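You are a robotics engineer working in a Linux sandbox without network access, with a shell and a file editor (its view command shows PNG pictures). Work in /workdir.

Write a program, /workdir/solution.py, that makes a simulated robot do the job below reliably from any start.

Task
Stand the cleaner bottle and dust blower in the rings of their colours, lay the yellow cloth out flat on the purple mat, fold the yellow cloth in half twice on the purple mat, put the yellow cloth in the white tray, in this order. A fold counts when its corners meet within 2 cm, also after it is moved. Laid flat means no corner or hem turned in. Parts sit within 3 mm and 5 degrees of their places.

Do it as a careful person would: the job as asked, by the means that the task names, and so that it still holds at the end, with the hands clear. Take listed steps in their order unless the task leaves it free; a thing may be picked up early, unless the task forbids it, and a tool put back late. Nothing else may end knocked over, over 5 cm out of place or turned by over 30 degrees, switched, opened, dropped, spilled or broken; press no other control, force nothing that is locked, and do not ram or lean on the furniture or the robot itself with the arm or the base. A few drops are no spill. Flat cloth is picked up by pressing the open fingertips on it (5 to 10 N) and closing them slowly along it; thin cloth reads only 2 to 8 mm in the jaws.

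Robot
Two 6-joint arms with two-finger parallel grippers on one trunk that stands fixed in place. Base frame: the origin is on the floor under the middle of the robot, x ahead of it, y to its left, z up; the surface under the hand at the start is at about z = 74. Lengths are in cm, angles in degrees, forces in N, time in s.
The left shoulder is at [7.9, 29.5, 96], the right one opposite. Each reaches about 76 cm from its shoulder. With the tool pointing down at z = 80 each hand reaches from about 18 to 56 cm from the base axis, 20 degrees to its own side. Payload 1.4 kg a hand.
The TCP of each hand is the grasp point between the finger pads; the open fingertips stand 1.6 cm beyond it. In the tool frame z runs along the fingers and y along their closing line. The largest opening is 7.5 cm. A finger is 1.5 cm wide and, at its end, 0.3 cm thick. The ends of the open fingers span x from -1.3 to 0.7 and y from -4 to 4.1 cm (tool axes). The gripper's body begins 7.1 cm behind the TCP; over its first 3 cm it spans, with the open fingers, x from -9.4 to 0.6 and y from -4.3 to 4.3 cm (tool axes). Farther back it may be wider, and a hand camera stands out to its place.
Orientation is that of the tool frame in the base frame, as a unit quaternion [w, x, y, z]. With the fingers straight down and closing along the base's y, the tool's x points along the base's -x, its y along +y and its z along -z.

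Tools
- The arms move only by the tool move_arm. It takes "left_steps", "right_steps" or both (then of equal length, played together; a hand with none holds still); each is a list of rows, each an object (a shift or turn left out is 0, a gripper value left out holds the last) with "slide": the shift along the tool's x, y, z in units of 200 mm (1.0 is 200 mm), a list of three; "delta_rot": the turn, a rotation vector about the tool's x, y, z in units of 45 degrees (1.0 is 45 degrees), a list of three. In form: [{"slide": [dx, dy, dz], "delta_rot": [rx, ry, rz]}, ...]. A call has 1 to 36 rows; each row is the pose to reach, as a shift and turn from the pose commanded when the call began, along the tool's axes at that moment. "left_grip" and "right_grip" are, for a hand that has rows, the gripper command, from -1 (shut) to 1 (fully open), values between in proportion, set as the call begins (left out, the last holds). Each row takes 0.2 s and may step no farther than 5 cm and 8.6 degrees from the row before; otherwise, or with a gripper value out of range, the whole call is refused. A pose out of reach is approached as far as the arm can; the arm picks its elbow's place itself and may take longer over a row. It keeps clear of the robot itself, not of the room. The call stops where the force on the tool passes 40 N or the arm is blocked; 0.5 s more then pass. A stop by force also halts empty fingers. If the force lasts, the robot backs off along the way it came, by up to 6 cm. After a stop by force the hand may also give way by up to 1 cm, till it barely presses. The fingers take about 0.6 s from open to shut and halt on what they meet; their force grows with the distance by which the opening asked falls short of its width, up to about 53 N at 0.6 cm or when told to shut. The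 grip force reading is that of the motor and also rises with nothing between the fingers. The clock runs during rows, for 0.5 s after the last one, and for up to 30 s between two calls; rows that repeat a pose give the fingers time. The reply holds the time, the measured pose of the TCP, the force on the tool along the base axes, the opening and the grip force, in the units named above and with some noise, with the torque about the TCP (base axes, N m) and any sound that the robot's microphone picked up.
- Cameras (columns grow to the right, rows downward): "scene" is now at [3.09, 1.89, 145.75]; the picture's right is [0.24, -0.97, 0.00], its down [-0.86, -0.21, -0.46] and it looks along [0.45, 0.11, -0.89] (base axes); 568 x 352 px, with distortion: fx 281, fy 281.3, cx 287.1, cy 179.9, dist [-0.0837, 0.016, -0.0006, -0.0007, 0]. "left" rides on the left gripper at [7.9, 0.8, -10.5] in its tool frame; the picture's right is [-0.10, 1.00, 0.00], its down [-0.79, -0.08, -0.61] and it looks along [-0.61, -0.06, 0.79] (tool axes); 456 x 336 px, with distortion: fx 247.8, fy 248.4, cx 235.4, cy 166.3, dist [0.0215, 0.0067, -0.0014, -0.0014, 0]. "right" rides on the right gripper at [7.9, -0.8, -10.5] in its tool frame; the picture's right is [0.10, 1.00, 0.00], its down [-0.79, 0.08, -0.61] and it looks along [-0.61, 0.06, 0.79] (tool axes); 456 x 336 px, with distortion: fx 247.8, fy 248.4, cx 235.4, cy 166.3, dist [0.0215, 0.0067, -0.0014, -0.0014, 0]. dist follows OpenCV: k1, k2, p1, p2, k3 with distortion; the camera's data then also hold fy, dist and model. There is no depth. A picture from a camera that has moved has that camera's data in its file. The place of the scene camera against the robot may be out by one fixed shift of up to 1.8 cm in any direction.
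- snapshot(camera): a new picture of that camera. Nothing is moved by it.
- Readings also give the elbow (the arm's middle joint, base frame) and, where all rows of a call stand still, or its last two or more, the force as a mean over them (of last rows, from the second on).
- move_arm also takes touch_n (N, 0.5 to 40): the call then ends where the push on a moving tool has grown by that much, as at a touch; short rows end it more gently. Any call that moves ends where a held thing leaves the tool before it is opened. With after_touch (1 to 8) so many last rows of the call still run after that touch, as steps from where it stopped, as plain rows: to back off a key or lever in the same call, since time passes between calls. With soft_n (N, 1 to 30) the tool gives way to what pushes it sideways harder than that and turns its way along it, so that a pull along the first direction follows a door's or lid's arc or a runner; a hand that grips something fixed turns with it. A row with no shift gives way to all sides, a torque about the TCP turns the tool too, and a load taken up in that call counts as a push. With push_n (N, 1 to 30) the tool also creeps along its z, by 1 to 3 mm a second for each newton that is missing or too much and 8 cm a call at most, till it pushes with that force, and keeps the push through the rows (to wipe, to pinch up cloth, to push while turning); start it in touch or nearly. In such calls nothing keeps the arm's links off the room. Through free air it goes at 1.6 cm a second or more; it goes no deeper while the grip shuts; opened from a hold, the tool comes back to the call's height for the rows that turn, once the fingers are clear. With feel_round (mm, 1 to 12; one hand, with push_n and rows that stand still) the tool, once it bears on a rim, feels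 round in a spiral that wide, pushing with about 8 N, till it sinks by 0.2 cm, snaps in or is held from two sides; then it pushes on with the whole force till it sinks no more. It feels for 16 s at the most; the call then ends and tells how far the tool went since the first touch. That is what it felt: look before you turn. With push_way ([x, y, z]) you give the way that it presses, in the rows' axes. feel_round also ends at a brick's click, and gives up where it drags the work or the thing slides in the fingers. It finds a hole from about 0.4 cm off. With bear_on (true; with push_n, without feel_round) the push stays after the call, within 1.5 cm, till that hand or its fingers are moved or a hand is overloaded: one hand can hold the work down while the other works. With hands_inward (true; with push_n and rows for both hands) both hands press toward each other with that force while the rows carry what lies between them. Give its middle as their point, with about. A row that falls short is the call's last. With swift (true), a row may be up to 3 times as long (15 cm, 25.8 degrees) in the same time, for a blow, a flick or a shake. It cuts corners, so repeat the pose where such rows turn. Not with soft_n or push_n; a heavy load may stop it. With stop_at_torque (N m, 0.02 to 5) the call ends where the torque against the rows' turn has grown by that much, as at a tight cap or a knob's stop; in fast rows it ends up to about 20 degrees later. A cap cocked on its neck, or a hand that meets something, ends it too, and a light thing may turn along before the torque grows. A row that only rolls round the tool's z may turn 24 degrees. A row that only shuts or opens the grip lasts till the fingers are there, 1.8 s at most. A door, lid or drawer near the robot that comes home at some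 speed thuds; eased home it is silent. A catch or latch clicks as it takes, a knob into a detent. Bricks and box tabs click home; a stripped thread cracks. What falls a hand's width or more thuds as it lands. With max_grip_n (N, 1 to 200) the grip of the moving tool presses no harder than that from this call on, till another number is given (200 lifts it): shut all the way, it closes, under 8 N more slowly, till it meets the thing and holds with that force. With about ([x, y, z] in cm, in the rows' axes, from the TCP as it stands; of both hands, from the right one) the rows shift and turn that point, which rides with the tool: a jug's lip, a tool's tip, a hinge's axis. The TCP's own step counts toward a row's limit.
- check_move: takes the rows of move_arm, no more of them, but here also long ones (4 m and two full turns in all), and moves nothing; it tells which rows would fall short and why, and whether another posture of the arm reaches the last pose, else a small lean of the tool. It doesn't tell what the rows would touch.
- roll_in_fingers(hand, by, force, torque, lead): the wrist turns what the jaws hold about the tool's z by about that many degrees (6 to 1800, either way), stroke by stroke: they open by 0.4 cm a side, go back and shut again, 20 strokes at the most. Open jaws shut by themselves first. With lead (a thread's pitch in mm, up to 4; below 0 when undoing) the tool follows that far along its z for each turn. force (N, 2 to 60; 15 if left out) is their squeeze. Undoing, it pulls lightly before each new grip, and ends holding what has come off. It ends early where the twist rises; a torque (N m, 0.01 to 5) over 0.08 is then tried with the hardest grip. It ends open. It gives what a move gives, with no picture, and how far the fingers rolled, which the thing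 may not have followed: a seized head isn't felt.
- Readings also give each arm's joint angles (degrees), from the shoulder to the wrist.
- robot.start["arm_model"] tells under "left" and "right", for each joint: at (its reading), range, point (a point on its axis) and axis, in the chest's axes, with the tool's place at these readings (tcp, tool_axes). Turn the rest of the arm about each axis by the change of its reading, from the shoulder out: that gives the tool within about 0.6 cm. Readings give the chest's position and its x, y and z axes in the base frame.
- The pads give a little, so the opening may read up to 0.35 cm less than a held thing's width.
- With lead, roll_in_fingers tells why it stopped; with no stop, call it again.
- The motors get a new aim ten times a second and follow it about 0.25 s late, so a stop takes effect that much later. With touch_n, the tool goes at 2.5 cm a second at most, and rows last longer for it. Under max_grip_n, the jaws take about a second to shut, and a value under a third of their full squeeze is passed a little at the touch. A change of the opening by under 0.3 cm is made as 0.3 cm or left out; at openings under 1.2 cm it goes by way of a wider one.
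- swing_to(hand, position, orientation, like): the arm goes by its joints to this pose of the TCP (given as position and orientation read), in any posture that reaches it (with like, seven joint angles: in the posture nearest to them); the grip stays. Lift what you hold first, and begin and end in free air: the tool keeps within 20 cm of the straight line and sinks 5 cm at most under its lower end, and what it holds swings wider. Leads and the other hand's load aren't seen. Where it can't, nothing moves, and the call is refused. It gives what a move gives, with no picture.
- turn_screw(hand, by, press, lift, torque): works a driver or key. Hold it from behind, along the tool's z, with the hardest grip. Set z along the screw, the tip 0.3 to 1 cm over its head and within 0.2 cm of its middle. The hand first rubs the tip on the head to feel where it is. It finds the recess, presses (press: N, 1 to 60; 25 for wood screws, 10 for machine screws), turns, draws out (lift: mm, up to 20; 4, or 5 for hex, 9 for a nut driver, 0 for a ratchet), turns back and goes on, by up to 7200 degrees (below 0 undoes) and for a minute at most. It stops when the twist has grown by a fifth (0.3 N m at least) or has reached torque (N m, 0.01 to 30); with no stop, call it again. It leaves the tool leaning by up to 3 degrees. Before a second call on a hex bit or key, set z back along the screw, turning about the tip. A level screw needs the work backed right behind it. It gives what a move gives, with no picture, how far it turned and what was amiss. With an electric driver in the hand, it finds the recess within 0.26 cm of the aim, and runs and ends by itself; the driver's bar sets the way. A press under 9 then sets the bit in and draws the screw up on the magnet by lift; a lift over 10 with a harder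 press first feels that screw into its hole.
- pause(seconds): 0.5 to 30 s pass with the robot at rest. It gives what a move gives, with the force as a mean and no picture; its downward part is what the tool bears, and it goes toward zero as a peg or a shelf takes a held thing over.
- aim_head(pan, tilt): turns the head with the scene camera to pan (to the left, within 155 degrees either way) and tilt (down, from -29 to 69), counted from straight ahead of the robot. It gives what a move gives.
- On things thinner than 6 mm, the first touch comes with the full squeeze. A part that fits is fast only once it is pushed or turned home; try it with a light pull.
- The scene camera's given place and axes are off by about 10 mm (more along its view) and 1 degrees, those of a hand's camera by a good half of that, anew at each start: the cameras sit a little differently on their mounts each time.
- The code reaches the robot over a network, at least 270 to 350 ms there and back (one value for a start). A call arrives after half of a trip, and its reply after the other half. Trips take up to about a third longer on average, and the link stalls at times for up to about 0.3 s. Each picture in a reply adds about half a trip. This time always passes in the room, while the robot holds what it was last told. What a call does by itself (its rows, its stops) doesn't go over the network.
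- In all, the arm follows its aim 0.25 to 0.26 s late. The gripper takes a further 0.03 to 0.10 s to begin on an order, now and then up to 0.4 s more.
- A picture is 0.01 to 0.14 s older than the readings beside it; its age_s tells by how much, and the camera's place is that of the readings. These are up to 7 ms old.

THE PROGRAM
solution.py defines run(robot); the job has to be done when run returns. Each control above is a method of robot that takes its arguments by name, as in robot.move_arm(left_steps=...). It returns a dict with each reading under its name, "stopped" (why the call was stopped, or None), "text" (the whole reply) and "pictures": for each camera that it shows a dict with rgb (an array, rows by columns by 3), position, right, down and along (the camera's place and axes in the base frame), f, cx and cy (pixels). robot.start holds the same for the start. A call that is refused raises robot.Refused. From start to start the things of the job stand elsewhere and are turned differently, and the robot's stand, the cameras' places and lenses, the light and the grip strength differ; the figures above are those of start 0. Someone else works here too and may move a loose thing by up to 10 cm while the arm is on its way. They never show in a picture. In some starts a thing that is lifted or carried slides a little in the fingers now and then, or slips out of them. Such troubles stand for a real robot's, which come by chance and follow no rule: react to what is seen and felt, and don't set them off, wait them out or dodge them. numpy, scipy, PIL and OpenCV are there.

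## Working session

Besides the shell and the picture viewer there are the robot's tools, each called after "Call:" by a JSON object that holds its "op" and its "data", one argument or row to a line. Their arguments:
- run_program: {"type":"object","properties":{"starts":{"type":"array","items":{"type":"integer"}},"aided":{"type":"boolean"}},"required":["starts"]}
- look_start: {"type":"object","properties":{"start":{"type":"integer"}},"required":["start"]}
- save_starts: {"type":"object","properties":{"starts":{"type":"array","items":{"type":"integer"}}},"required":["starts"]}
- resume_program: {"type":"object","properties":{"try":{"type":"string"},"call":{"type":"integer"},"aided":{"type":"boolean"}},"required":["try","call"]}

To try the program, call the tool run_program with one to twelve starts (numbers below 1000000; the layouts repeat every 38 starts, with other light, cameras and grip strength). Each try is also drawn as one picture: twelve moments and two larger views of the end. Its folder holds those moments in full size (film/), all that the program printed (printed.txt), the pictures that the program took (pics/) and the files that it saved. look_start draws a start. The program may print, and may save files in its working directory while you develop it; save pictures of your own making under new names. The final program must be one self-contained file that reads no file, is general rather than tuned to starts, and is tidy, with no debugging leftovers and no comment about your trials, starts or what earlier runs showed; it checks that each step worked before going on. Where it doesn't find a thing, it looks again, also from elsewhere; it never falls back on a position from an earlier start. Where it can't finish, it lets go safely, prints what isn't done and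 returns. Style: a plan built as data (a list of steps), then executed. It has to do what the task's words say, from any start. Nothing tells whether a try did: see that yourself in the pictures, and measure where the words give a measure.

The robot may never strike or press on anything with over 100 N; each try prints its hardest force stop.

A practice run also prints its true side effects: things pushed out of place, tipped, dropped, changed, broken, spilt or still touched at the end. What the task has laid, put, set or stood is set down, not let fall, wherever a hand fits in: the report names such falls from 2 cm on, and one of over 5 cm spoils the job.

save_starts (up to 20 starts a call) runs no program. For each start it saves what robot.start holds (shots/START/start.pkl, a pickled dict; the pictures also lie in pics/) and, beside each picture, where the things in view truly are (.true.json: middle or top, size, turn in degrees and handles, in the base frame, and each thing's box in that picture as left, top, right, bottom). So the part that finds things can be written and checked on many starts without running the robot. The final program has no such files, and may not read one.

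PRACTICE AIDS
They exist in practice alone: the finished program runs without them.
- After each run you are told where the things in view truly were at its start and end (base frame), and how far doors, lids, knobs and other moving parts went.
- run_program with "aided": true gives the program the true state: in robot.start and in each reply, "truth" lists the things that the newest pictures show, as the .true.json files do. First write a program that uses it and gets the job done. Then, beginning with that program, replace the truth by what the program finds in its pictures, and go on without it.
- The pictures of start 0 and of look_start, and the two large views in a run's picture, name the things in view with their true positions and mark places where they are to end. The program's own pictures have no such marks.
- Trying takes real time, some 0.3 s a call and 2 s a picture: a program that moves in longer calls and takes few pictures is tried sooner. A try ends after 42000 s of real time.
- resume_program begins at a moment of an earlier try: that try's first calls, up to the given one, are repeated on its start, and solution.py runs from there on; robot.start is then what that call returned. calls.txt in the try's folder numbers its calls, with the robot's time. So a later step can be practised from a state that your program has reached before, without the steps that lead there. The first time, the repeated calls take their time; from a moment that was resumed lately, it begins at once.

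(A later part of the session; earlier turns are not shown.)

View /workdir/view/a.png

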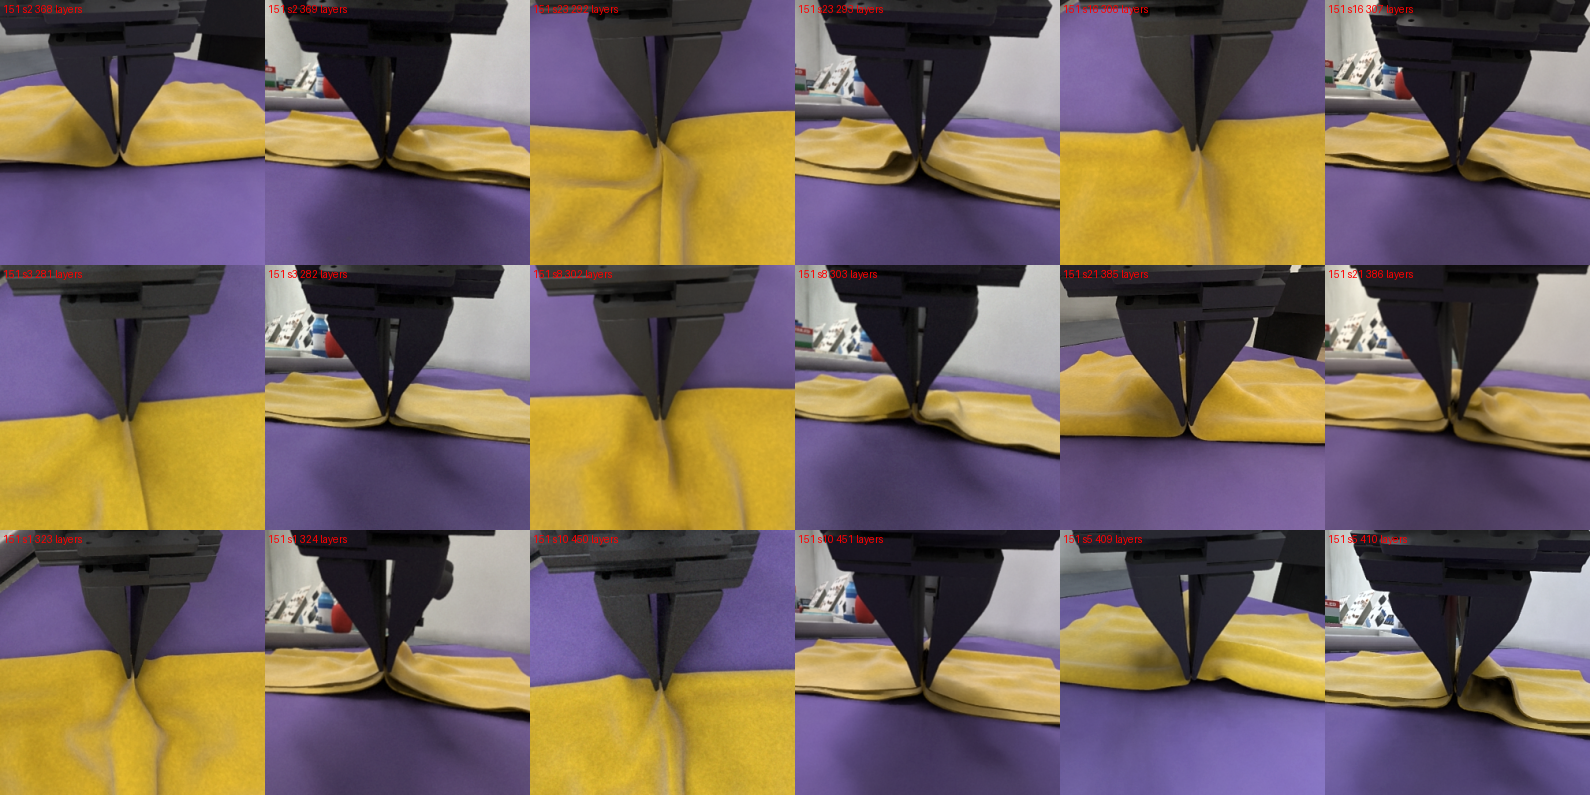

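```bash
cd /workdir && cat src/30_survey.py; cat dev/rp.py; python - <<'E'
import pickle,numpy as np,glob
np.set_printoptions(suppress=True,precision=1,linewidth=220)
for f in sorted(glob.glob('/workdir/runs/15[01]_*/stood.pkl')):
    S=pickle.load(open(f,'rb')); print(f.split('/')[-2].ljust(12),S['state'])
E
```

```text
# ---------------------------------------------------------------- calibration against the mat

MAT = np.array([69.2, 49.2])                    # depth and width
TIP_SEEN = np.array([0.62, 3.95, 1.32])        # the corner of an open finger that its camera sees as its end


def mat_border(view):
    """Pixels where the purple meets its pale border."""
    mask = cv2.morphologyEx(view.colour("purple").astype(np.uint8), cv2.MORPH_OPEN, np.ones((3, 3)))
    green = view.smooth[..., 1]
    found = [np.zeros((0, 2))]
    for outline in outlines(mask, 300):
        pixels, normals = outline[::4], outward(outline)[::4]
        edge, rise = steepest(green, pixels, normals, 3)
        inside, outside = sample(green, edge - 3 * normals), sample(green, edge + 1.5 * normals)
        keep = view.shows(edge, 5) & (rise > 0.07 * inside) & (outside > 1.2 * inside)
        keep &= sample(view.saturation, edge + 1.5 * normals) < 0.3
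        found.append(edge[keep])
    return np.vstack(found)


def finger_ends(views):
    """The ends of both open fingers, which stay dark while the room behind them changes."""
    light = np.mean([view.value for view in views], 0)
    floor = np.percentile(light[230:], 30)
    mask = cv2.morphologyEx((light < (floor + np.median(light[60:200])) / 2).astype(np.uint8), cv2.MORPH_OPEN, np.ones((3, 3)))
    count, labels, stats, _ = cv2.connectedComponentsWithStats(mask[:235])
    fingers = sorted((k for k in range(1, count) if stats[k, 1] + stats[k, 3] == 235), key=lambda k: -stats[k, 4])[:2]
    ends = []
    for k in sorted(fingers, key=lambda k: stats[k, 0]):
        v = stats[k, 1]
        u = int(np.flatnonzero(labels[v] == k).mean())
        if not (90 < v < 200 and 100 < u < 370):
            return None
        patch = cv2.resize(light[v - 8:v + 16, u - 12:u + 12], None, fx=4, fy=4, interpolation=cv2.INTER_CUBIC)
        shape = outlines(patch < (np.median(patch[:16]) + np.percentile(patch[-24:], 10)) / 2)
        if not shape:
            return None
        ends.append((shape[0][shape[0][:, 1] <= shape[0][:, 1].min() + 5].mean(0) + 0.5) / 4 - 0.5 + [u - 12, v - 8])
    return np.array(ends) if len(ends) == 2 else None


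class Survey:
    """Finds the joints' offsets, the cameras' mounts and the mat's place from pictures of its border."""

    PARTS = {"left": slice(0, 12), "right": slice(12, 24), "scene": slice(24, 33), "mat": slice(33, 37)}
    ARM_SPREAD = [1.0, 1.0, 1.5, 2.0, 2.0, 2.0, 0.6, 0.6, 0.8, 0.7, 0.7, 0.7]
    SPREAD = np.array(ARM_SPREAD * 2 + [0.8, 0.8, 1.2, 1.0, 1.0, 1.0, 1.0, 1.0, 1.0] + [30, 30, 30, 0.3])

    def __init__(self, rig):
        self.rig = rig
        self.state = np.zeros(37)
        self.prior = np.zeros(37)
        self.state[36] = self.prior[36] = 74.0
        self.borders = []
        self.fingers = {}
        self.mounts = {}

    @property
    def table(self):
        return self.state[36]

    @property
    def mat_middle(self):
        return self.state[33:35]

    @property
    def mat_yaw(self):
        return self.state[35]

    def to_mat(self, xy):
        return (np.asarray(xy)[..., :2] - self.mat_middle) @ turn([0, 0, self.mat_yaw])[:2, :2]

    def from_mat(self, xy):
        return np.asarray(xy, float) @ turn([0, 0, self.mat_yaw])[:2, :2].T + self.mat_middle

    def camera(self, view, state):
        """True place and axes of the camera that took a picture."""
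        part = state[self.PARTS[view.name]]
        position, axes = view.given
        if view.name == "scene":
            return position + axes @ part[:3] + part[6:], axes @ turn(part[3:6])
        true = self.rig.arms[view.name].linkage.forward(view.joints + part[:6])
        change = true[1] @ view.tool[1].T
        return true[0] + change @ (position + axes @ part[6:9] - view.tool[0]), change @ axes @ turn(part[9:])

    def view(self, name, picture):
        view = View(picture)
        view.name = name
        if name in HANDS:
            arm = self.rig.arms[name]
            view.joints, view.tool, view.hand_pose, view.gap = arm.joints, arm.read, arm.pose, arm.gap
            self.mounts.setdefault(name, ((view.given[0] - arm.read[0]) @ arm.read[1], arm.read[1].T @ view.given[1]))
        view.position, view.axes = self.camera(view, self.state)
        return view

    def look(self, name):
        return self.view(name, self.rig.call("snapshot", camera=name)["pictures"][name])

    def add(self, view):
        """Takes a picture into the calibration."""
        pixels = mat_border(view)
        if len(pixels) > 20:
            self.borders.append((view, view.local_rays(pixels)))

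    def add_fingers(self, views):
        """Takes the fingertips of one hand into the calibration, from several of its pictures."""
        ends = finger_ends(views)
        if ends is not None:
            self.fingers[views[0].name] = views[0].local_rays(ends)

    def tips_seen(self, hand, state):
        """Both open fingertips in the axes of their camera."""
        part = state[self.PARTS[hand]]
        position, axes = self.mounts[hand]
        return (TIP_SEEN * [[1, -1, 1], [1, 1, 1]] - position - axes @ part[6:9]) @ axes @ turn(part[9:])

    def border_misses(self, view, rays, state):
        """By how many pixels each ray misses each of the mat's four edges, and where it meets the table."""
        position, axes = self.camera(view, state)
        frame = turn([0, 0, state[35]])
        origin = (position - state[[33, 34, 36]]) @ frame
        rays = rays @ axes.T @ frame
        normals = unit(np.array([[origin[2], 0, side * MAT[0] / 2 - origin[0]] for side in (1, -1)] +
                                [[0, origin[2], side * MAT[1] / 2 - origin[1]] for side in (1, -1)]))
        return rays @ normals.T * view.focal, origin[:2] - rays[:, :2] * origin[2] / np.minimum(rays[:, 2:], -1e-3)

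    def find_mat(self, view):
        """First guess of the mat's place: the rectangle that runs through most of the border."""
        points = view.on_plane(mat_border(view), self.table)[:, :2]
        inside = view.on_plane(np.argwhere(view.colour("purple"))[::25, ::-1], self.table)[:, :2]
        if len(points) < 40 or len(inside) < 100:
            return False
        middle = np.median(inside, 0)
        shifts = np.arange(-25, 25, 0.5)
        best = (0,)
        for yaw in bearing(middle) + np.arange(-44, 45):
            frame = turn([0, 0, yaw])[:2, :2]
            local = (points - middle) @ frame
            votes = [np.exp(-((np.abs(local[:, k] - shifts[:, None]) - MAT[k] / 2) / 1.5) ** 2).sum(1) -
                     len(points) * (np.abs(((inside - middle) @ frame)[:, k] - shifts[:, None]) > MAT[k] / 2 + 3).mean(1)
                     for k in (0, 1)]
            best = max(best, (votes[0].max() + votes[1].max(), yaw, *(middle + frame @ shifts[[v.argmax() for v in votes]])))
        self.state[33:36] = self.prior[33:36] = best[2], best[3], best[1]
        return best[0] > 30

    def solve(self, scales=(16, 8, 4, 2, 1, 0.7, 0.7)):
        """Robust least squares over all pictures so far; gives the typical miss in pixels."""
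        for scale in scales:
            normal = np.diag(self.SPREAD ** -2.0)
            slope = normal @ (self.state - self.prior)
            seen = []
            for name, misses, sigma in self.terms(scale):
                columns = np.r_[self.PARTS[name], self.PARTS["mat"]]
                miss = misses(self.state)
                change = np.array([misses(self.state + 1e-3 * np.eye(37)[k]) - miss for k in columns]) * 1e3
                weight = 1 / sigma ** 2 / (1 + (miss / scale) ** 2) ** 2 if sigma > 1 else np.full(len(miss), sigma ** -2)
                normal[np.ix_(columns, columns)] += change * weight @ change.T
                slope[columns] += change @ (weight * miss)
                seen.append(miss)
            self.state = self.state - np.linalg.solve(normal, slope)
        for hand in HANDS:
            self.rig.arms[hand].offsets = self.state[self.PARTS[hand]][:6]
        return np.median(np.abs(np.concatenate(seen)))

    def terms(self, scale):
        for view, rays in self.borders:
            misses, spots = self.border_misses(view, rays, self.state)
            beyond = np.abs(spots) > MAT / 2 + scale
            edge = (np.abs(misses) + 1e3 * beyond[:, [1, 1, 0, 0]]).argmin(1)
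            pick = np.arange(len(rays)), edge
            yield view.name, lambda s, v=view, r=rays, p=pick: self.border_misses(v, r, s)[0][p], 4.0
        for hand, rays in self.fingers.items():
            yield hand, lambda s, h=hand, r=rays: 250 * (unit(self.tips_seen(h, s)) - r).ravel(), 0.8
# replay helpers: views from a run's log with the calibration of a saved state
exec(open('/workdir/dev/lib.py').read())
class Fake:
    def __init__(s,st): s.start=st
def worker_of(run,state):
    D=loadrun(run); S=pickle.load(open('/workdir/runs/'+state+'.pkl','rb')); st=dict(D['start']); st.update(S['start'])
    w=Worker(Fake(st)); sv=w.survey; sv.state,sv.prior,sv.mounts,w.tray=S['state'],S['prior'],S['mounts'],S['tray']
    for t in RINGS:
        if t.name in S['poses']: w.poses[t]=S['poses'][t.name]
    for h,a in w.arms.items(): a.offsets=sv.state[sv.PARTS[h]][:6]
    return w,D
def view_at(w,D,n):
    L=D['log']; r=next((l[2] for l in L[:n][::-1] if 'left_position' in l[2]),None)
    if r:
        for a in w.arms.values(): a.take(r); a.told=a.read
    c=L[n-1][1]['camera']; return w.survey.view(c,L[n-1][2]['pictures'][c])
150_start0   [ 0.4 -0.1  0.1  0.6  0.1  1.   0.3  0.4 -0.1 -0.6 -0.2 -0.1 -0.5  0.5  0.5  2.9  0.7  4.4  0.7  0.3 -0.6 -0.   0.1  0.3 -0.3  0.4 -0.4 -0.6 -0.1  1.2 -0.7  0.3 -0.1 53.6  8.2 -0.7 74. ]
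150_start11  [ 0.2  0.7 -0.4  0.2  2.2  1.6  0.2 -0.2 -1.1  0.2  0.2 -0.4  0.8  0.4 -0.6 -0.5  0.8  0.8  0.2 -0.6 -1.  -0.4  0.2 -0.1  0.2  0.  -0.5 -0.   0.2 -1.  -0.2 -0.4  0.3 59.5  3.9  0.3 74.1]
150_start13  [-0.2 -0.1  0.2  0.1  1.1  5.1  0.7  0.1 -1.5 -0.5  0.5 -0.5 -0.2  0.1 -0.1 -0.   0.1  6.4  0.5  0.6 -0.6 -0.8  0.3 -0.  -0.1 -0.  -1.1  0.6 -0.2 -0.3 -0.3  0.   0.7 54.5  8.8 -0.2 74. ]
150_start17  [ 0.9  0.3 -0.  -0.   1.1 -2.  -0.4 -0.8 -0.3 -0.4 -0.1  0.4  0.1  0.4  0.1  2.3  1.6  0.5 -0.4  0.  -0.5 -0.5 -0.4 -0.1 -0.1  0.2  0.3 -0.5  0.2  0.9 -0.2  0.1 -0.3 53.7  3.2 -0.6 74. ]
150_start19  [-0.4  0.5  0.5  2.2  0.5 -1.1  0.3  0.2  0.2 -0.5  0.6  0.4  0.9  0.3 -0.1 -0.4  0.7 -0.3  0.4 -0.3 -1.4 -0.2  0.1  0.1 -0.  -0.2 -1.1  0.5 -0.2 -0.4 -0.   0.   0.8 48.7  8.9  0.6 73.9]
150_start20  [-0.6  0.5  0.2  1.1 -1.6  0.5  0.3 -0.1 -0.3 -0.8 -0.2 -0.5  0.   0.6 -0.   1.   0.2 -3.7 -0.2  0.1 -1.5 -0.2  0.6  0.1  0.1  0.5 -1.7 -0.5  0.3 -0.1 -1.2 -0.3  0.6 54.1  3.3 -0.1 74. ]
150_start28  [-1.1  0.6  0.1  0.6 -1.3 -0.  -0.2 -0.  -1.  -0.3  0.5  0.1  0.3 -0.2 -0.3 -1.3 -1.  -1.2  0.4  0.5 -0.9 -0.4  0.1  0.1 -0.1 -0.3 -0.4  0.7 -0.4 -0.2  0.2  0.2  0.5 54.5  8.9  0.6 74. ]
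150_start30  [-0.6  0.7 -0.1  2.5  1.2  4.1 -0.2  0.3 -0.4 -0.5  0.2  0.   1.1  0.3 -0.1 -0.2  0.9  1.   0.1 -0.1 -0.7 -0.1  0.1 -0.1  0.   0.3 -0.9 -0.2  0.1 -0.2 -0.7 -0.   0.3 53.9 -5.7  0.8 74. ]
150_start4   [ 0.3  0.1  0.9  1.8 -1.1  2.6  0.3 -0.4 -0.1 -0.4 -0.4 -0.3 -0.7  0.4  0.4  4.7 -0.2 -2.4  0.6 -0.3  0.5 -0.4  0.  -0.1  0.   0.4 -1.1 -0.2  0.4  0.1 -1.  -0.3  0.3 53.   7.6 -0.9 73.9]
150_start6   [ 0.5  0.5  0.1 -0.2  1.8 -2.4  0.1  0.1  1.2  0.4 -0.3  0.2 -0.1  0.4  0.3  0.8 -0.8 -2.6 -0.  -0.2 -0.5 -0.3 -0.7 -0.2  0.1  0.   0.1  0.   0.2  0.1 -0.  -0.1 -0.1 49.  -1.3 -0.1 74. ]
150_start7   [-0.2  0.8  0.2  1.1 -0.6 -2.6  0.3 -0.1  0.9 -0.3 -0.   0.2  0.5  0.4 -0.3  0.5  1.  -1.3  0.8  0.  -1.1 -0.4  0.4 -0.3  0.2  0.2  0.2 -0.5  0.3 -0.6 -0.1 -0.4 -0.3 48.8  3.4  0.  74. ]
150_start9   [-0.1  0.4 -0.4 -2.   0.1  2.1  0.3  0.3  0.2 -0.8  0.4  0.3  0.4  0.  -0.8 -2.8  1.3  1.8  0.1  0.3 -0.5 -0.3 -0.3  0.2  0.1 -0.1 -0.4  0.3  0.1 -0.1  0.  -0.1  0.3 50.5  3.3 -0.  74.1]
151_start1   [-0.5  0.5 -0.1  1.  -0.3  2.   0.6 -0.4 -2.4 -0.2 -0.1 -0.6  0.3  0.2 -0.2 -1.   0.  -2.8 -0.3 -0.8 -0.6 -0.  -0.1  0.1 -0.  -0.1 -0.4  0.1  0.   0.  -0.   0.   0.3 49.5 -1.6  0.2 74. ]
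151_start10  [-0.8  0.9  0.9  2.8 -0.2  0.6  0.   0.5 -0.4 -0.6  0.3  0.4  0.2  0.5  0.2  0.4 -1.8 -2.5  0.2  0.2  0.3 -0.3  0.3 -0.2  0.1  0.1 -0.7 -0.4  0.3 -0.2 -0.3 -0.3  0.4 48.1  3.7  0.5 74. ]
151_start12  [-0.9  1.   1.1  5.2  0.1  1.4 -0.6 -0.5 -0.8 -0.4  0.3 -0.3  0.6  0.1 -0.1  0.2 -0.8  2.1 -0.7  0.2  0.2 -0.5  0.6  0.4  0.   0.6 -0.1 -1.1  0.  -0.3 -0.8 -0.1 -0.4 53.4  4.5  1.3 73.9]
151_start15  [-0.6  0.8  0.4  0.5 -1.4 -1.9 -0.5  0.   0.1 -0.7  0.1  0.7  0.7  0.3 -0.4 -1.1  1.6 -4.1 -0.1  0.3 -0.4 -0.6  0.1 -0.5 -0.1 -0.2 -0.5  0.6 -0.   0.5  0.1  0.1  0.4 49.3  3.  -0.2 74.1]
151_start16  [ 0.5  0.5 -0.3  0.3  1.9 -1.6  0.7 -0.4  0.1 -0.5 -0.1 -0.1  0.5  0.4 -0.1 -0.2  2.1  3.9  0.5  0.8 -0.6 -0.6 -0.1 -0.3 -0.1  0.2  0.5 -0.7  0.1  0.9 -0.2  0.2 -0.5 49.3  3.6  0.3 74. ]
151_start2   [-0.2  0.6 -1.  -3.  -0.3 -0.5 -0.8  0.  -1.  -0.3 -0.  -0.2 -0.8  0.6  0.4  2.2 -1.7 -0.7 -0.2  0.4 -0.3 -0.4 -0.8 -0.2 -0.1  0.2  0.4 -0.9 -0.3  0.5 -0.2  0.2 -0.5 51.   8.3 -0.1 74.1]
151_start21  [ 0.6  0.8  0.3  1.8 -0.2 -0.1  0.2  0.3  0.1 -0.8 -0.3 -0.4  0.2  0.2  0.4  2.2  1.4 -2.5  0.2 -0.1  0.4 -0.6  0.3  0.   0.1  0.5 -0.5 -0.6 -0.1 -0.9 -0.8 -0.2 -0.  58.4  2.7 -0.5 73.9]
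151_start22  [ 1.1 -0.4  0.1 -2.5 -1.2  0.6 -0.   0.3 -1.1  0.4 -0.1 -0.2 -1.6  0.6  0.5  3.3 -0.5  3.4  0.2  0.3  0.  -0.4 -0.3  0.3  0.1 -0.1 -0.3  0.2  0.4  0.5 -0.  -0.1  0.2 54.3  7.3 -1.8 74. ]
151_start23  [ 0.1  0.4 -0.  -1.3  1.  -0.6  0.2 -0.4 -0.1 -0.4 -0.   0.4 -0.3  0.5 -0.2 -0.6 -0.5  1.   0.   0.5 -0.2 -0.6  0.3 -0.2  0.1  0.1 -0.6 -0.5  0.1 -0.3 -0.3 -0.2  0.3 49.6  3.6 -0.1 74.1]
151_start3   [-0.6  0.6 -0.5  0.2 -1.2  1.6 -0.2  0.1 -0.3 -0.5  0.  -0.3  0.4  0.3 -0.4 -1.4  1.9  2.6 -0.   0.1 -1.  -0.1 -0.4 -0.1  0.2 -0.   0.2  0.3  0.3 -0.2  0.2 -0.2 -0.1 49.8  3.4  0.2 74. ]
151_start5   [-0.9  0.4 -0.5 -0.  -0.9  4.7  0.  -0.4 -0.6 -0.3  0.6 -0.2  0.1  0.2 -0.4 -0.4  0.6 -0.6  0.1  1.   0.1 -0.5  0.5 -0.1 -0.1 -0.   0.4 -0.4 -0.   0.3  0.2  0.1 -0.2 59.7  3.4 -0.  74.1]
151_start8   [ 0.6 -0.2 -1.  -3.2  1.1  1.7  0.4  0.1 -0.4 -0.   0.1 -0.  -0.9  0.4 -0.9 -1.2 -0.4  2.8 -0.2 -0.6 -1.1 -0.3 -0.5 -0.2  0.2 -0.1 -0.4  0.9  0.6 -0.2  0.1 -0.2  0.3 55.7  8.2 -0.7 74.1]
```

```bash
cd /workdir && wc -l src/*.py && cat src/85_fold.py
```

```text
   244 src/10_geometry.py
   137 src/20_rig.py
   176 src/30_survey.py
   208 src/40_things.py
   172 src/50_sheet.py
   180 src/60_job.py
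   309 src/70_stand.py
   484 src/80_cloth.py
   227 src/85_fold.py
    41 src/90_plan.py
  2178 total


HALF = 17.7                 # the width of a folded half
BARE = 0.8                  # how far the lower hem is to stand out, so that a pinch takes both layers
SPARE = 0.6                 # how far the upper half is turned to the left, since that end falls short in the second fold
ASIDE = 12.7                # how far from its middle the hands press on the upper half to slide it
LAG = {"left": 0.6, "right": 0.05}      # how far it stays behind them, as the left arm gives more that way
FIRST_WAY = 50              # the first fold is laid askew, so that both arms get at the line of the second
SECOND_WAY = 145            # the way in which the second fold is laid
TAUT = 0.8                  # how far each hand is sent outward along a fold's line at least
ASTRIDE = 5.8               # the opening from which the lower hem is pinched up
SCOOP = 2.8                 # the opening that takes all layers between the fingers
OFF_MIDDLE = 1.2            # how far toward the hems they are taken
MEET = 2.0                  # how far apart the corners of the folded cloth may be


class Folder(Draper):
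    """Folds the flat cloth twice and draws it into the tray."""

    def lying(self, way, depth, width, leeway, what):
        """The edges of the cloth, if it lies on the mat with these measures along a way and across it."""
        quad = Quad(self.survey_bench(), self.survey.mat_yaw + way)
        inner = quad.corners + 0.7 * leeway * unit(quad.middle - quad.corners)
        if not (quad.measures(depth, width, leeway) and quad.ragged < leeway + 0.3 and self.on_mat(inner)):
            raise Setback(f"the yellow cloth does not lie {what} on the mat")
        return quad

    @staticmethod
    def stations(grip, middle, ahead, end, way, run_up, tilt):
        """Fingertips on the way that lifts a fold's line, turns it and lays it down at an end, the hems trailing."""
        (point, axes), rows = grip, []
        point = middle + max(length(point - middle) + TAUT, HALF / 2 - 0.2) * unit(point - middle)
        hung = end - run_up * way
        for place, height, turned, tilted in ((middle, 10, 0, 0), ((2 * middle + hung) / 3, 18, 0.3, 0), (hung, 21.5, 1, 0),
                                              (hung, 17.3, 1, 0.3), (end - 14 * way, 14.1, 1, 0.7), (end - 8 * way, 9.5, 1, 1),
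                                              (end - 3.5 * way, 4.5, 1, 1), (end - way, 2, 1, 1), (end, 1.5, 1, 1)):
            spin = turn(UP * turned * wrap(bearing(way) - bearing(ahead)))
            rows.append((place + spin[:2, :2] @ (point - middle), height, turn(at(left_of(way), 0) * tilt * tilted) @ spin @ axes))
        return rows

    def fold(self, ahead, end, way, run_up, tilt):
        """Lifts the cloth by the line that both hands hold; the half that lay ahead of it comes to lie underneath."""
        grips = {hand: (self.place_of(hand), self.worker.tips(hand)[1]) for hand in HANDS}
        middle = np.mean([point for point, _ in grips.values()], 0)
        ways = {hand: [self.above(*row) for row in self.stations(grip, middle, ahead, end, way, run_up, tilt)] for hand, grip in grips.items()}
        self.carry({hand: rows[:3] for hand, rows in ways.items()}, step=2, hold=2)
        self.carry({hand: rows[3:] for hand, rows in ways.items()}, step=1.6, hold=1)
        self.rig.grip(HANDS, 3)
        self.worker.sweep({hand: [shifted(rows[-1], at(way * tilt / 10, 2))] for hand, rows in ways.items()}, step=1.5)
        self.rise(HANDS)

    def hem_misses(self, quad):
        """How far each hand is to slide the upper half toward the fold."""
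        middle = quad.corners[[0, 3]].mean(0)
        self.hover({"right": middle}, {"right": facing(bearing(quad.ahead), 25)}, 5)
        bare = bare_hem(self.survey.look("right"), self.worker.table + 0.2, middle, quad.ahead, (-ASIDE, ASIDE))
        if bare is None:
            bare = np.minimum(2 * (HALF - 0.2 - quad.sides[[0, 2]]), -0.1)
        return dict(zip(("right", "left"), BARE + SPARE / HALF * np.array([-ASIDE, ASIDE]) - bare))

    def look_at_corner(self, hand, quad, k, floor=0.0):
        """Places near a corner from which the top layer runs on, as a hand sees them from close by."""
        inward = unit(quad.hems(k).sum(0))
        tips = self.above(quad.corners[k] + 3.5 * inward, 8, facing(bearing(inward), 12))
        self.worker.travel(hand, self.worker.reaching(hand, tips), opening=JAWS)
        return upper_layer(self.survey.look(hand), self.worker.table + floor + 0.2, quad.corners[k], quad.hems(k))

    def side_miss(self, quad):
        """How far the upper half is to go to the left, by how much of the lower one shows at either end."""
        right, left = self.look_at_corner("right", quad, 0)[:, ::-1], self.look_at_corner("left", quad, 3)
        return SPARE + np.subtract(*(places[places[:, 1] < 4, 0].min(initial=3) for places in (left, right)))

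    def slide_upper(self, quad, depths, shifts):
        """Presses both hands on the upper half, each at some distance from the fold, and slides it."""
        points = {hand: quad.corners[1:3].mean(0) - depths[hand] * quad.ahead + sign * ASIDE * quad.left for hand, sign in SIGN.items()}
        ends = {hand: self.above(points[hand] + shifts[hand] + 2.5 * quad.ahead, 0, facing(bearing(-quad.left), 8)) for hand in HANDS}
        axes = {hand: self.worker.reaching(hand, end)[1] for hand, end in ends.items()}
        self.hover(points, axes, 3.5, opening=0)
        self.press(points, axes, 4, 0.3)
        self.slide({hand: shift for hand, shift in shifts.items() if length(shift) > 0.15})
        self.bear_down(HANDS, 4, {hand: 1.2 * sign * quad.left for hand, sign in SIGN.items()}, 0.4, hold=1)
        self.rise(HANDS, 5)

    def match_hems(self):
        """Slides the upper half of the first fold till the lower hem stands out evenly and by very little, and the ends are flush."""
        for attempt in range(8):
            quad = self.lying(FIRST_WAY, HALF + 0.5, SIDE + 0.5, 3.5, "folded")
            misses, slack = self.hem_misses(quad), 1 + attempt / 6
            if abs(misses["left"] + misses["right"]) > 0.45 * slack or abs(misses["left"] - misses["right"]) > 0.55 * slack:
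                depths = {hand: 4 if miss > -0.2 else 13 for hand, miss in misses.items()}
                drift, twist = 0.25 * np.clip(min(misses.values()), 0, 2), (misses["left"] - misses["right"]) / (2 * ASIDE)
                self.slide_upper(quad, depths, {hand: (miss + np.clip(2 * miss, -0.25, LAG[hand])) * quad.ahead +
                                                (drift + twist * depths[hand]) * quad.left for hand, miss in misses.items()})
                continue
            miss = self.side_miss(quad)
            if abs(miss) < 0.45 * slack:
                return
            self.slide_upper(quad, dict.fromkeys(HANDS, 13), dict.fromkeys(HANDS, (miss + 0.3 * np.sign(miss)) * quad.left))
        raise Setback("the hems of the yellow cloth do not meet")

    def middle_of(self, hand, place, inward, axes):
        """The middle of a long edge, as seen by the hand that is to pinch it."""
        tips = shifted(self.above(place + 6 * inward * (axes[:2, 0] @ inward > 0), 0, axes), -12.5 * axes[:, 2])
        self.worker.travel(hand, self.worker.reaching(hand, tips), opening=0, hold=1, max_grip_n=200)
        sheet, along = self.sheet(hand), left_of(inward)
        ends = [side * sheet.edge_offset(place + 6.5 * inward - side * HALF * along, side * along, 3, 4.5) for side in (1, -1)]
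        return place + np.nan_to_num([np.mean(ends), sheet.edge_offset(place, inward, 2.5, 4.5)]) @ [along, inward]

    def fold_once(self):
        """Lifts the cloth by its middle line, lays it down folded and matches its hems."""
        quad = self.lying(0, SIDE, SIDE, 1.6, "flat")
        places = {"left": quad.corners[2:].mean(0), "right": quad.corners[:2].mean(0)}
        axes = {hand: facing(bearing(-sign * quad.left), 8) for hand, sign in SIGN.items()}
        points = {hand: self.middle_of(hand, places[hand], -sign * quad.left, axes[hand]) - INSET * sign * quad.left for hand, sign in SIGN.items()}
        self.pinch_line(points, axes)
        way = heading(self.survey.mat_yaw + FIRST_WAY)
        middle = self.spot(max(41.5, self.near + 20), min(self.robot_line + 4, self.tray_side - 21.5))
        self.fold(quad.ahead, middle + (HALF / 2 - 1.2) * way, way, 22, 0)
        self.match_hems()

    def press_heels(self, hand, point, axes, opening, force=FIRM):
        """Presses the lowest corners of the open, leaning fingertips on a point; gives where they have come to rest."""
        heel = 0.7 * np.sign(-axes[2, 0]) * axes[:, 0]
        self.worker.sweep({hand: [self.above(point - heel[:2], 3.5, axes)]}, opening=opening, hold=1)
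        self.press({hand: point - heel[:2]}, {hand: axes}, force, 0.3)
        return self.fingertips(hand) + heel

    def press_spine(self, place, inward):
        """Presses the left hand on the middle of the first fold."""
        hand, yaw = "left", bearing(inward)
        axes = max(facing(yaw + 180, -20), facing(yaw, 20), key=lambda axes: min(self.arms[hand].slack(self.touching(place, axes, 4)), 4))
        return self.press_heels(hand, self.middle_of(hand, place, inward, axes) + 0.6 * inward, axes, GATHER)[:2], axes

    def press_hems(self, aim, inward, axes):
        """Presses the right hand on the lower hem and closes the fingers a little, till that is seen to rise between them."""
        hand, along = "right", left_of(inward)
        for _ in range(7):
            heel = self.press_heels(hand, aim, axes, ASTRIDE)
            self.gather([hand], (GATHER,))
            sheet = self.sheet(hand, heel[2] - 0.15 - self.worker.table)
            edge = np.mean([sheet.edge_offset(heel[:2] + aside * along, inward, 3) for aside in (-4.5, 4.5)])
            if np.isnan(edge):
                break
            if edge < 0.5 and sheet.edge_offset(heel[:2] + 3 * inward, inward, 5, 1.5, 0) + 3 > edge + 0.5:
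                return
            self.bear_down([hand], FIRM, hold=1, opening=ASTRIDE)
            self.rise([hand], 2.5)
            aim = aim + 0.6 * (edge + 0.1) * inward
            if abs(edge + 0.1) < 0.3:
                self.press_heels(hand, aim + 2 * inward, axes, ASTRIDE, 4)
                self.slide({hand: 0.6 * inward})
                self.rise([hand], 2.5)
        raise Setback("the fingers do not get the lower hem")

    def pinch_ridge(self, heels, axes):
        """Shuts both pressed hands on the ridge between them; one that this leaves empty pinches once more, farther in."""
        self.gather(HANDS, CLOSING)
        for hand, farther in zip(HANDS, (1, 0.6)):
            if self.arms[hand].gap < EMPTY:
                self.rise([hand], 2.5)
                self.press_heels(hand, heels[hand] + farther * unit(heels[other(hand)] - heels[hand]), axes[hand], GATHER)
                self.gather([hand], CLOSING)
        self.held.update(HANDS)
        self.carry({hand: [shifted(self.worker.tips(hand), at(0.4 * unit(heels[hand] - heels[other(hand)]), 2))] for hand in HANDS}, step=0.6)

    def fold_twice(self):
        """Raises a ridge across the middle of the strip, takes it at both ends and lays the strip down by that line."""
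        quad = self.lying(FIRST_WAY, HALF, SIDE, 2.2, "folded")
        heels, axes = {}, {"right": facing(bearing(quad.ahead), 34)}
        heels["left"], axes["left"] = self.press_spine(quad.corners[1:3].mean(0), -quad.ahead)
        place = quad.corners[[0, 3]].mean(0)
        seen = self.middle_of("right", place, quad.ahead, axes["right"])
        heels["right"] = seen + 0.6 * quad.ahead - (seen - place) @ quad.left / 2 * quad.left
        self.press_hems(heels["right"], quad.ahead, axes["right"])
        self.pinch_ridge(heels, axes)
        end = self.spot(max(39, self.near + 9), min(self.robot_line + 8, self.tray_side - 21))
        self.fold(quad.left, end, heading(self.survey.mat_yaw + SECOND_WAY), 28, 30)
        self.check_corners("right", self.lying(SECOND_WAY, HALF, HALF, 2.2, "folded twice"), 0, HALF + 0.9)

    def check_corners(self, hand, quad, floor, longest):
        """Makes sure that all four corners meet: the top one is looked at, a hidden one that falls short leaves the outline too long."""
        if length(self.look_at_corner(hand, quad, 3, floor)).min(initial=np.inf) > MEET or quad.sides.max() > longest:
            raise Setback("the corners of the yellow cloth do not meet")

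    def lying_in_tray(self):
        """The edges of the cloth, if it lies folded in the tray's large compartment."""
        middle, yaw = self.worker.in_tray(CLOTH_SPOT), self.worker.tray[1]
        quad = Quad(Sheet(self.worker.overview(), self.survey, TRAY_FLOOR + 0.4), yaw + 90)
        if np.abs((quad.tips - middle[:2]) @ turn([0, 0, yaw])[:2, :2]).max() > COMPARTMENT / 2 + 1 or not quad.measures(HALF, HALF, 2.8):
            raise Setback("the yellow cloth does not lie folded in the tray")
        return quad

    @staticmethod
    def leading(way, tilt):
        """Tool axes for a hand that leads along a way with one finger above the other."""
        return turn(at(heading(way + 90), 0) * tilt) @ facing(way - 90)

    def scoop(self):
        """Slips the lower finger under the last fold and shuts the jaws on all layers; gives the way out and how far in they hold."""
        for force, back in ((3, 0.8), (5, 0.5), (7, 0.2)):
            quad = self.lying(SECOND_WAY, HALF, HALF, 2.2, "folded twice")
            edge, way, axes = quad.corners[1:3].mean(0) + OFF_MIDDLE * quad.left, quad.ahead, self.leading(bearing(quad.ahead), 57)
            lower = axes[:, 1] * (SCOOP / 2 + 0.3)
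            start = edge + 1.3 * way - lower[:2]
            self.hover({"left": start + way}, {"left": axes}, 5, SCOOP)
            self.press({"left": start}, {"left": axes}, force, -lower[2])
            self.slide({"left": -3.3 * way}, force, step=0.2)
            self.slide({"left": back * way}, 3, step=0.3)
            self.rig.grip(["left"], 0)
            if self.arms["left"].gap >= EMPTY:
                self.held.add("left")
                return way, (edge - self.fingertips("left")[:2]) @ way
            self.rise(["left"])
        raise Setback("the fingers do not get under the yellow cloth")

    def draw_into_tray(self):
        """Draws the cloth by its last fold over the tray's rim, so that its layers stay together."""
        worker, (out, depth) = self.worker, self.scoop()
        first, last, end = bearing(out), worker.tray[1] + 90, HALF / 2 + 0.8 - depth
        way = [self.above(self.place_of("left") + 5 * unit(out + heading(last)), 3, self.leading(first + wrap(last - first) / 4, 52))]
        way += [(worker.in_tray((CLOTH_SPOT[0] - OFF_MIDDLE, aside), height), self.leading(last + askew, tilt))
                for aside, height, askew, tilt in ((-19, 5, 15, 48), (-12, 5.5, 5, 46), (end - 8, 4.5, 0, 44), (end, 2.4, 0, 36))]
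        self.carry({"left": way}, step=1.2, hold=1)
        self.rig.grip(["left"], 2)
        worker.sweep({"left": [shifted(way[-1], at(2.8 * heading(last), 3.4))]}, step=0.8)
        self.rise(["left"])
        self.check_corners("left", self.lying_in_tray(), TRAY_FLOOR, HALF + 1.7)
```

```bash
cd /workdir && cat src/90_plan.py && cat dev/e103.py && cat dev/b.sh
```

```text
# ---------------------------------------------------------------- the plan

# What is to be done and how, how the hands are emptied if that fails, and how many steps to go back then.
Step = collections.namedtuple("Step", "words act let_go back")
SETBACKS = 9


def build_plan(worker):
    stander, spreader, folder = Stander(worker), Spreader(worker), Folder(worker)
    return [Step("survey the bench", worker.calibrate, worker.park, 0),
            Step("stand the cleaner bottle in the blue ring", lambda: stander.stand(BOTTLE), stander.put_down, 0),
            Step("stand the dust blower in the red ring", lambda: stander.stand(BLOWER), stander.put_down, 0),
            Step("lay the yellow cloth flat on the mat", spreader.spread, spreader.put_down, 0),
            Step("fold the yellow cloth in half", folder.fold_once, folder.put_down, 1),
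            Step("fold the yellow cloth in half again", folder.fold_twice, folder.put_down, 2),
            Step("put the yellow cloth in the tray", folder.draw_into_tray, folder.put_down, 3)]


def execute(plan, robot):
    done, setbacks = 0, 0
    while done < len(plan):
        step = plan[done]
        try:
            step.act()
            done += 1
        except (Setback, Trouble, robot.Refused) as failure:
            step.let_go()
            setbacks += 1
            if isinstance(failure, Trouble) or setbacks > SETBACKS:
                print(f"Stopped: {failure}. Not done: {'; '.join(step.words for step in plan[done:])}.")
                return
            done -= step.back
            print(f"Once more, since {failure}: {plan[done].words}.")


def run(robot):
    worker = Worker(robot)
    execute(build_plan(worker), robot)
    worker.park()
def _saved(name):
    def f(s, r, *a): save_state(s.worker, '%s%d' % (name, len(LOG)))
    return f
after(Folder, 'fold_once', _saved('strip')); after(Folder, 'fold_twice', _saved('packet'))
after(Spreader, 'lay_roughly', lambda s, r: TAG.__setitem__(0, 'rough'))
after(Spreader, 'trail', lambda s, r: TAG.__setitem__(0, 'trail'))
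after(Spreader, 'lay', lambda s, r, *a: TAG.__setitem__(0, 'zed'))
after(Spreader, 'stretch', lambda s, r, *a: TAG.__setitem__(0, 'stretched'))
after(Spreader, 'smooth', lambda s, r, *a: TAG.__setitem__(0, 'smoothed'))
_spread = Spreader.spread
def spread(s):
    try: _spread(s)
    except Trouble: s.is_flat(s.survey_bench()); raise
Spreader.spread = spread
run = guarded(whole)

CAP = [1500, 1150]
def _cap(s, *a):
    if isinstance(s, Spreader) and now() > CAP[0]: raise Trouble('time cap')
before(Spreader, 'lay_by_hem', _cap); before(Spreader, 'open_out', _cap); before(Spreader, 'trail', _cap)
def _again(s):
    dbg('== ATTEMPT t=%.0f' % now()); TRIES.append(1)
    if now() > CAP[1]: raise Trouble('time cap')
TRIES = []
before(Spreader, 'spread', _again)
_check = Folder.check_corners
def check_corners(s, hand, quad, floor, longest):
    try: _check(s, hand, quad, floor, longest); ok = True
    except Setback: ok = False
    dbg('== %s %s seen %.2f longest %.1f t=%.0f' % ('TRAY' if floor else 'FOLD', 'ok' if ok else 'BAD', SEEN[0], quad.sides.max(), now()))
    if (not floor and (SEEN[0] > 3.2 or quad.sides.max() > 19.5)) or (floor and now() < CAP[1]): raise Setback('again')
Folder.check_corners = check_corners
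_carry2 = Folder.carry
def carry(s, ways, **k):
    f = sys._getframe(1)
    if f.f_code.co_name == 'draw_into_tray':
        way = list(ways['left']); high = (start_number() + len(TRIES)) % 2; dbg('>> draw', 'HIGH' if high else 'LOW')
        if high: way[2:4] = [shifted(way[2], 1.5 * UP), shifted(between(way[2], way[3], .65), 5.5 * UP), shifted(way[3], 5 * UP)]
        PEEKS.clear(); _carry2(s, {'left': way}, **k); PEEKS.append(1); return
    PEEKS.clear()
    try: _carry2(s, ways, **k)
    finally: PEEKS.append(1)
    dbg('   apart told %.2f is %.2f' % (length(s.place_of('left') - s.place_of('right')), length((s.fingertips('left') - s.fingertips('right'))[:2])), hands_text(s))
    if f.f_code.co_name == 'fold':
        peek('carried'); packet('carried', bearing(f.f_locals['way'])) if f.f_locals['tilt'] else layers('carried')
Folder.carry = carry
#!/bin/bash
cd /workdir; cat src/*.py dev/hooks.py dev/x.py dev/y.py ${2:+dev/$2.py} dev/$1.py > solution.py; python -m py_compile solution.py && echo built
```

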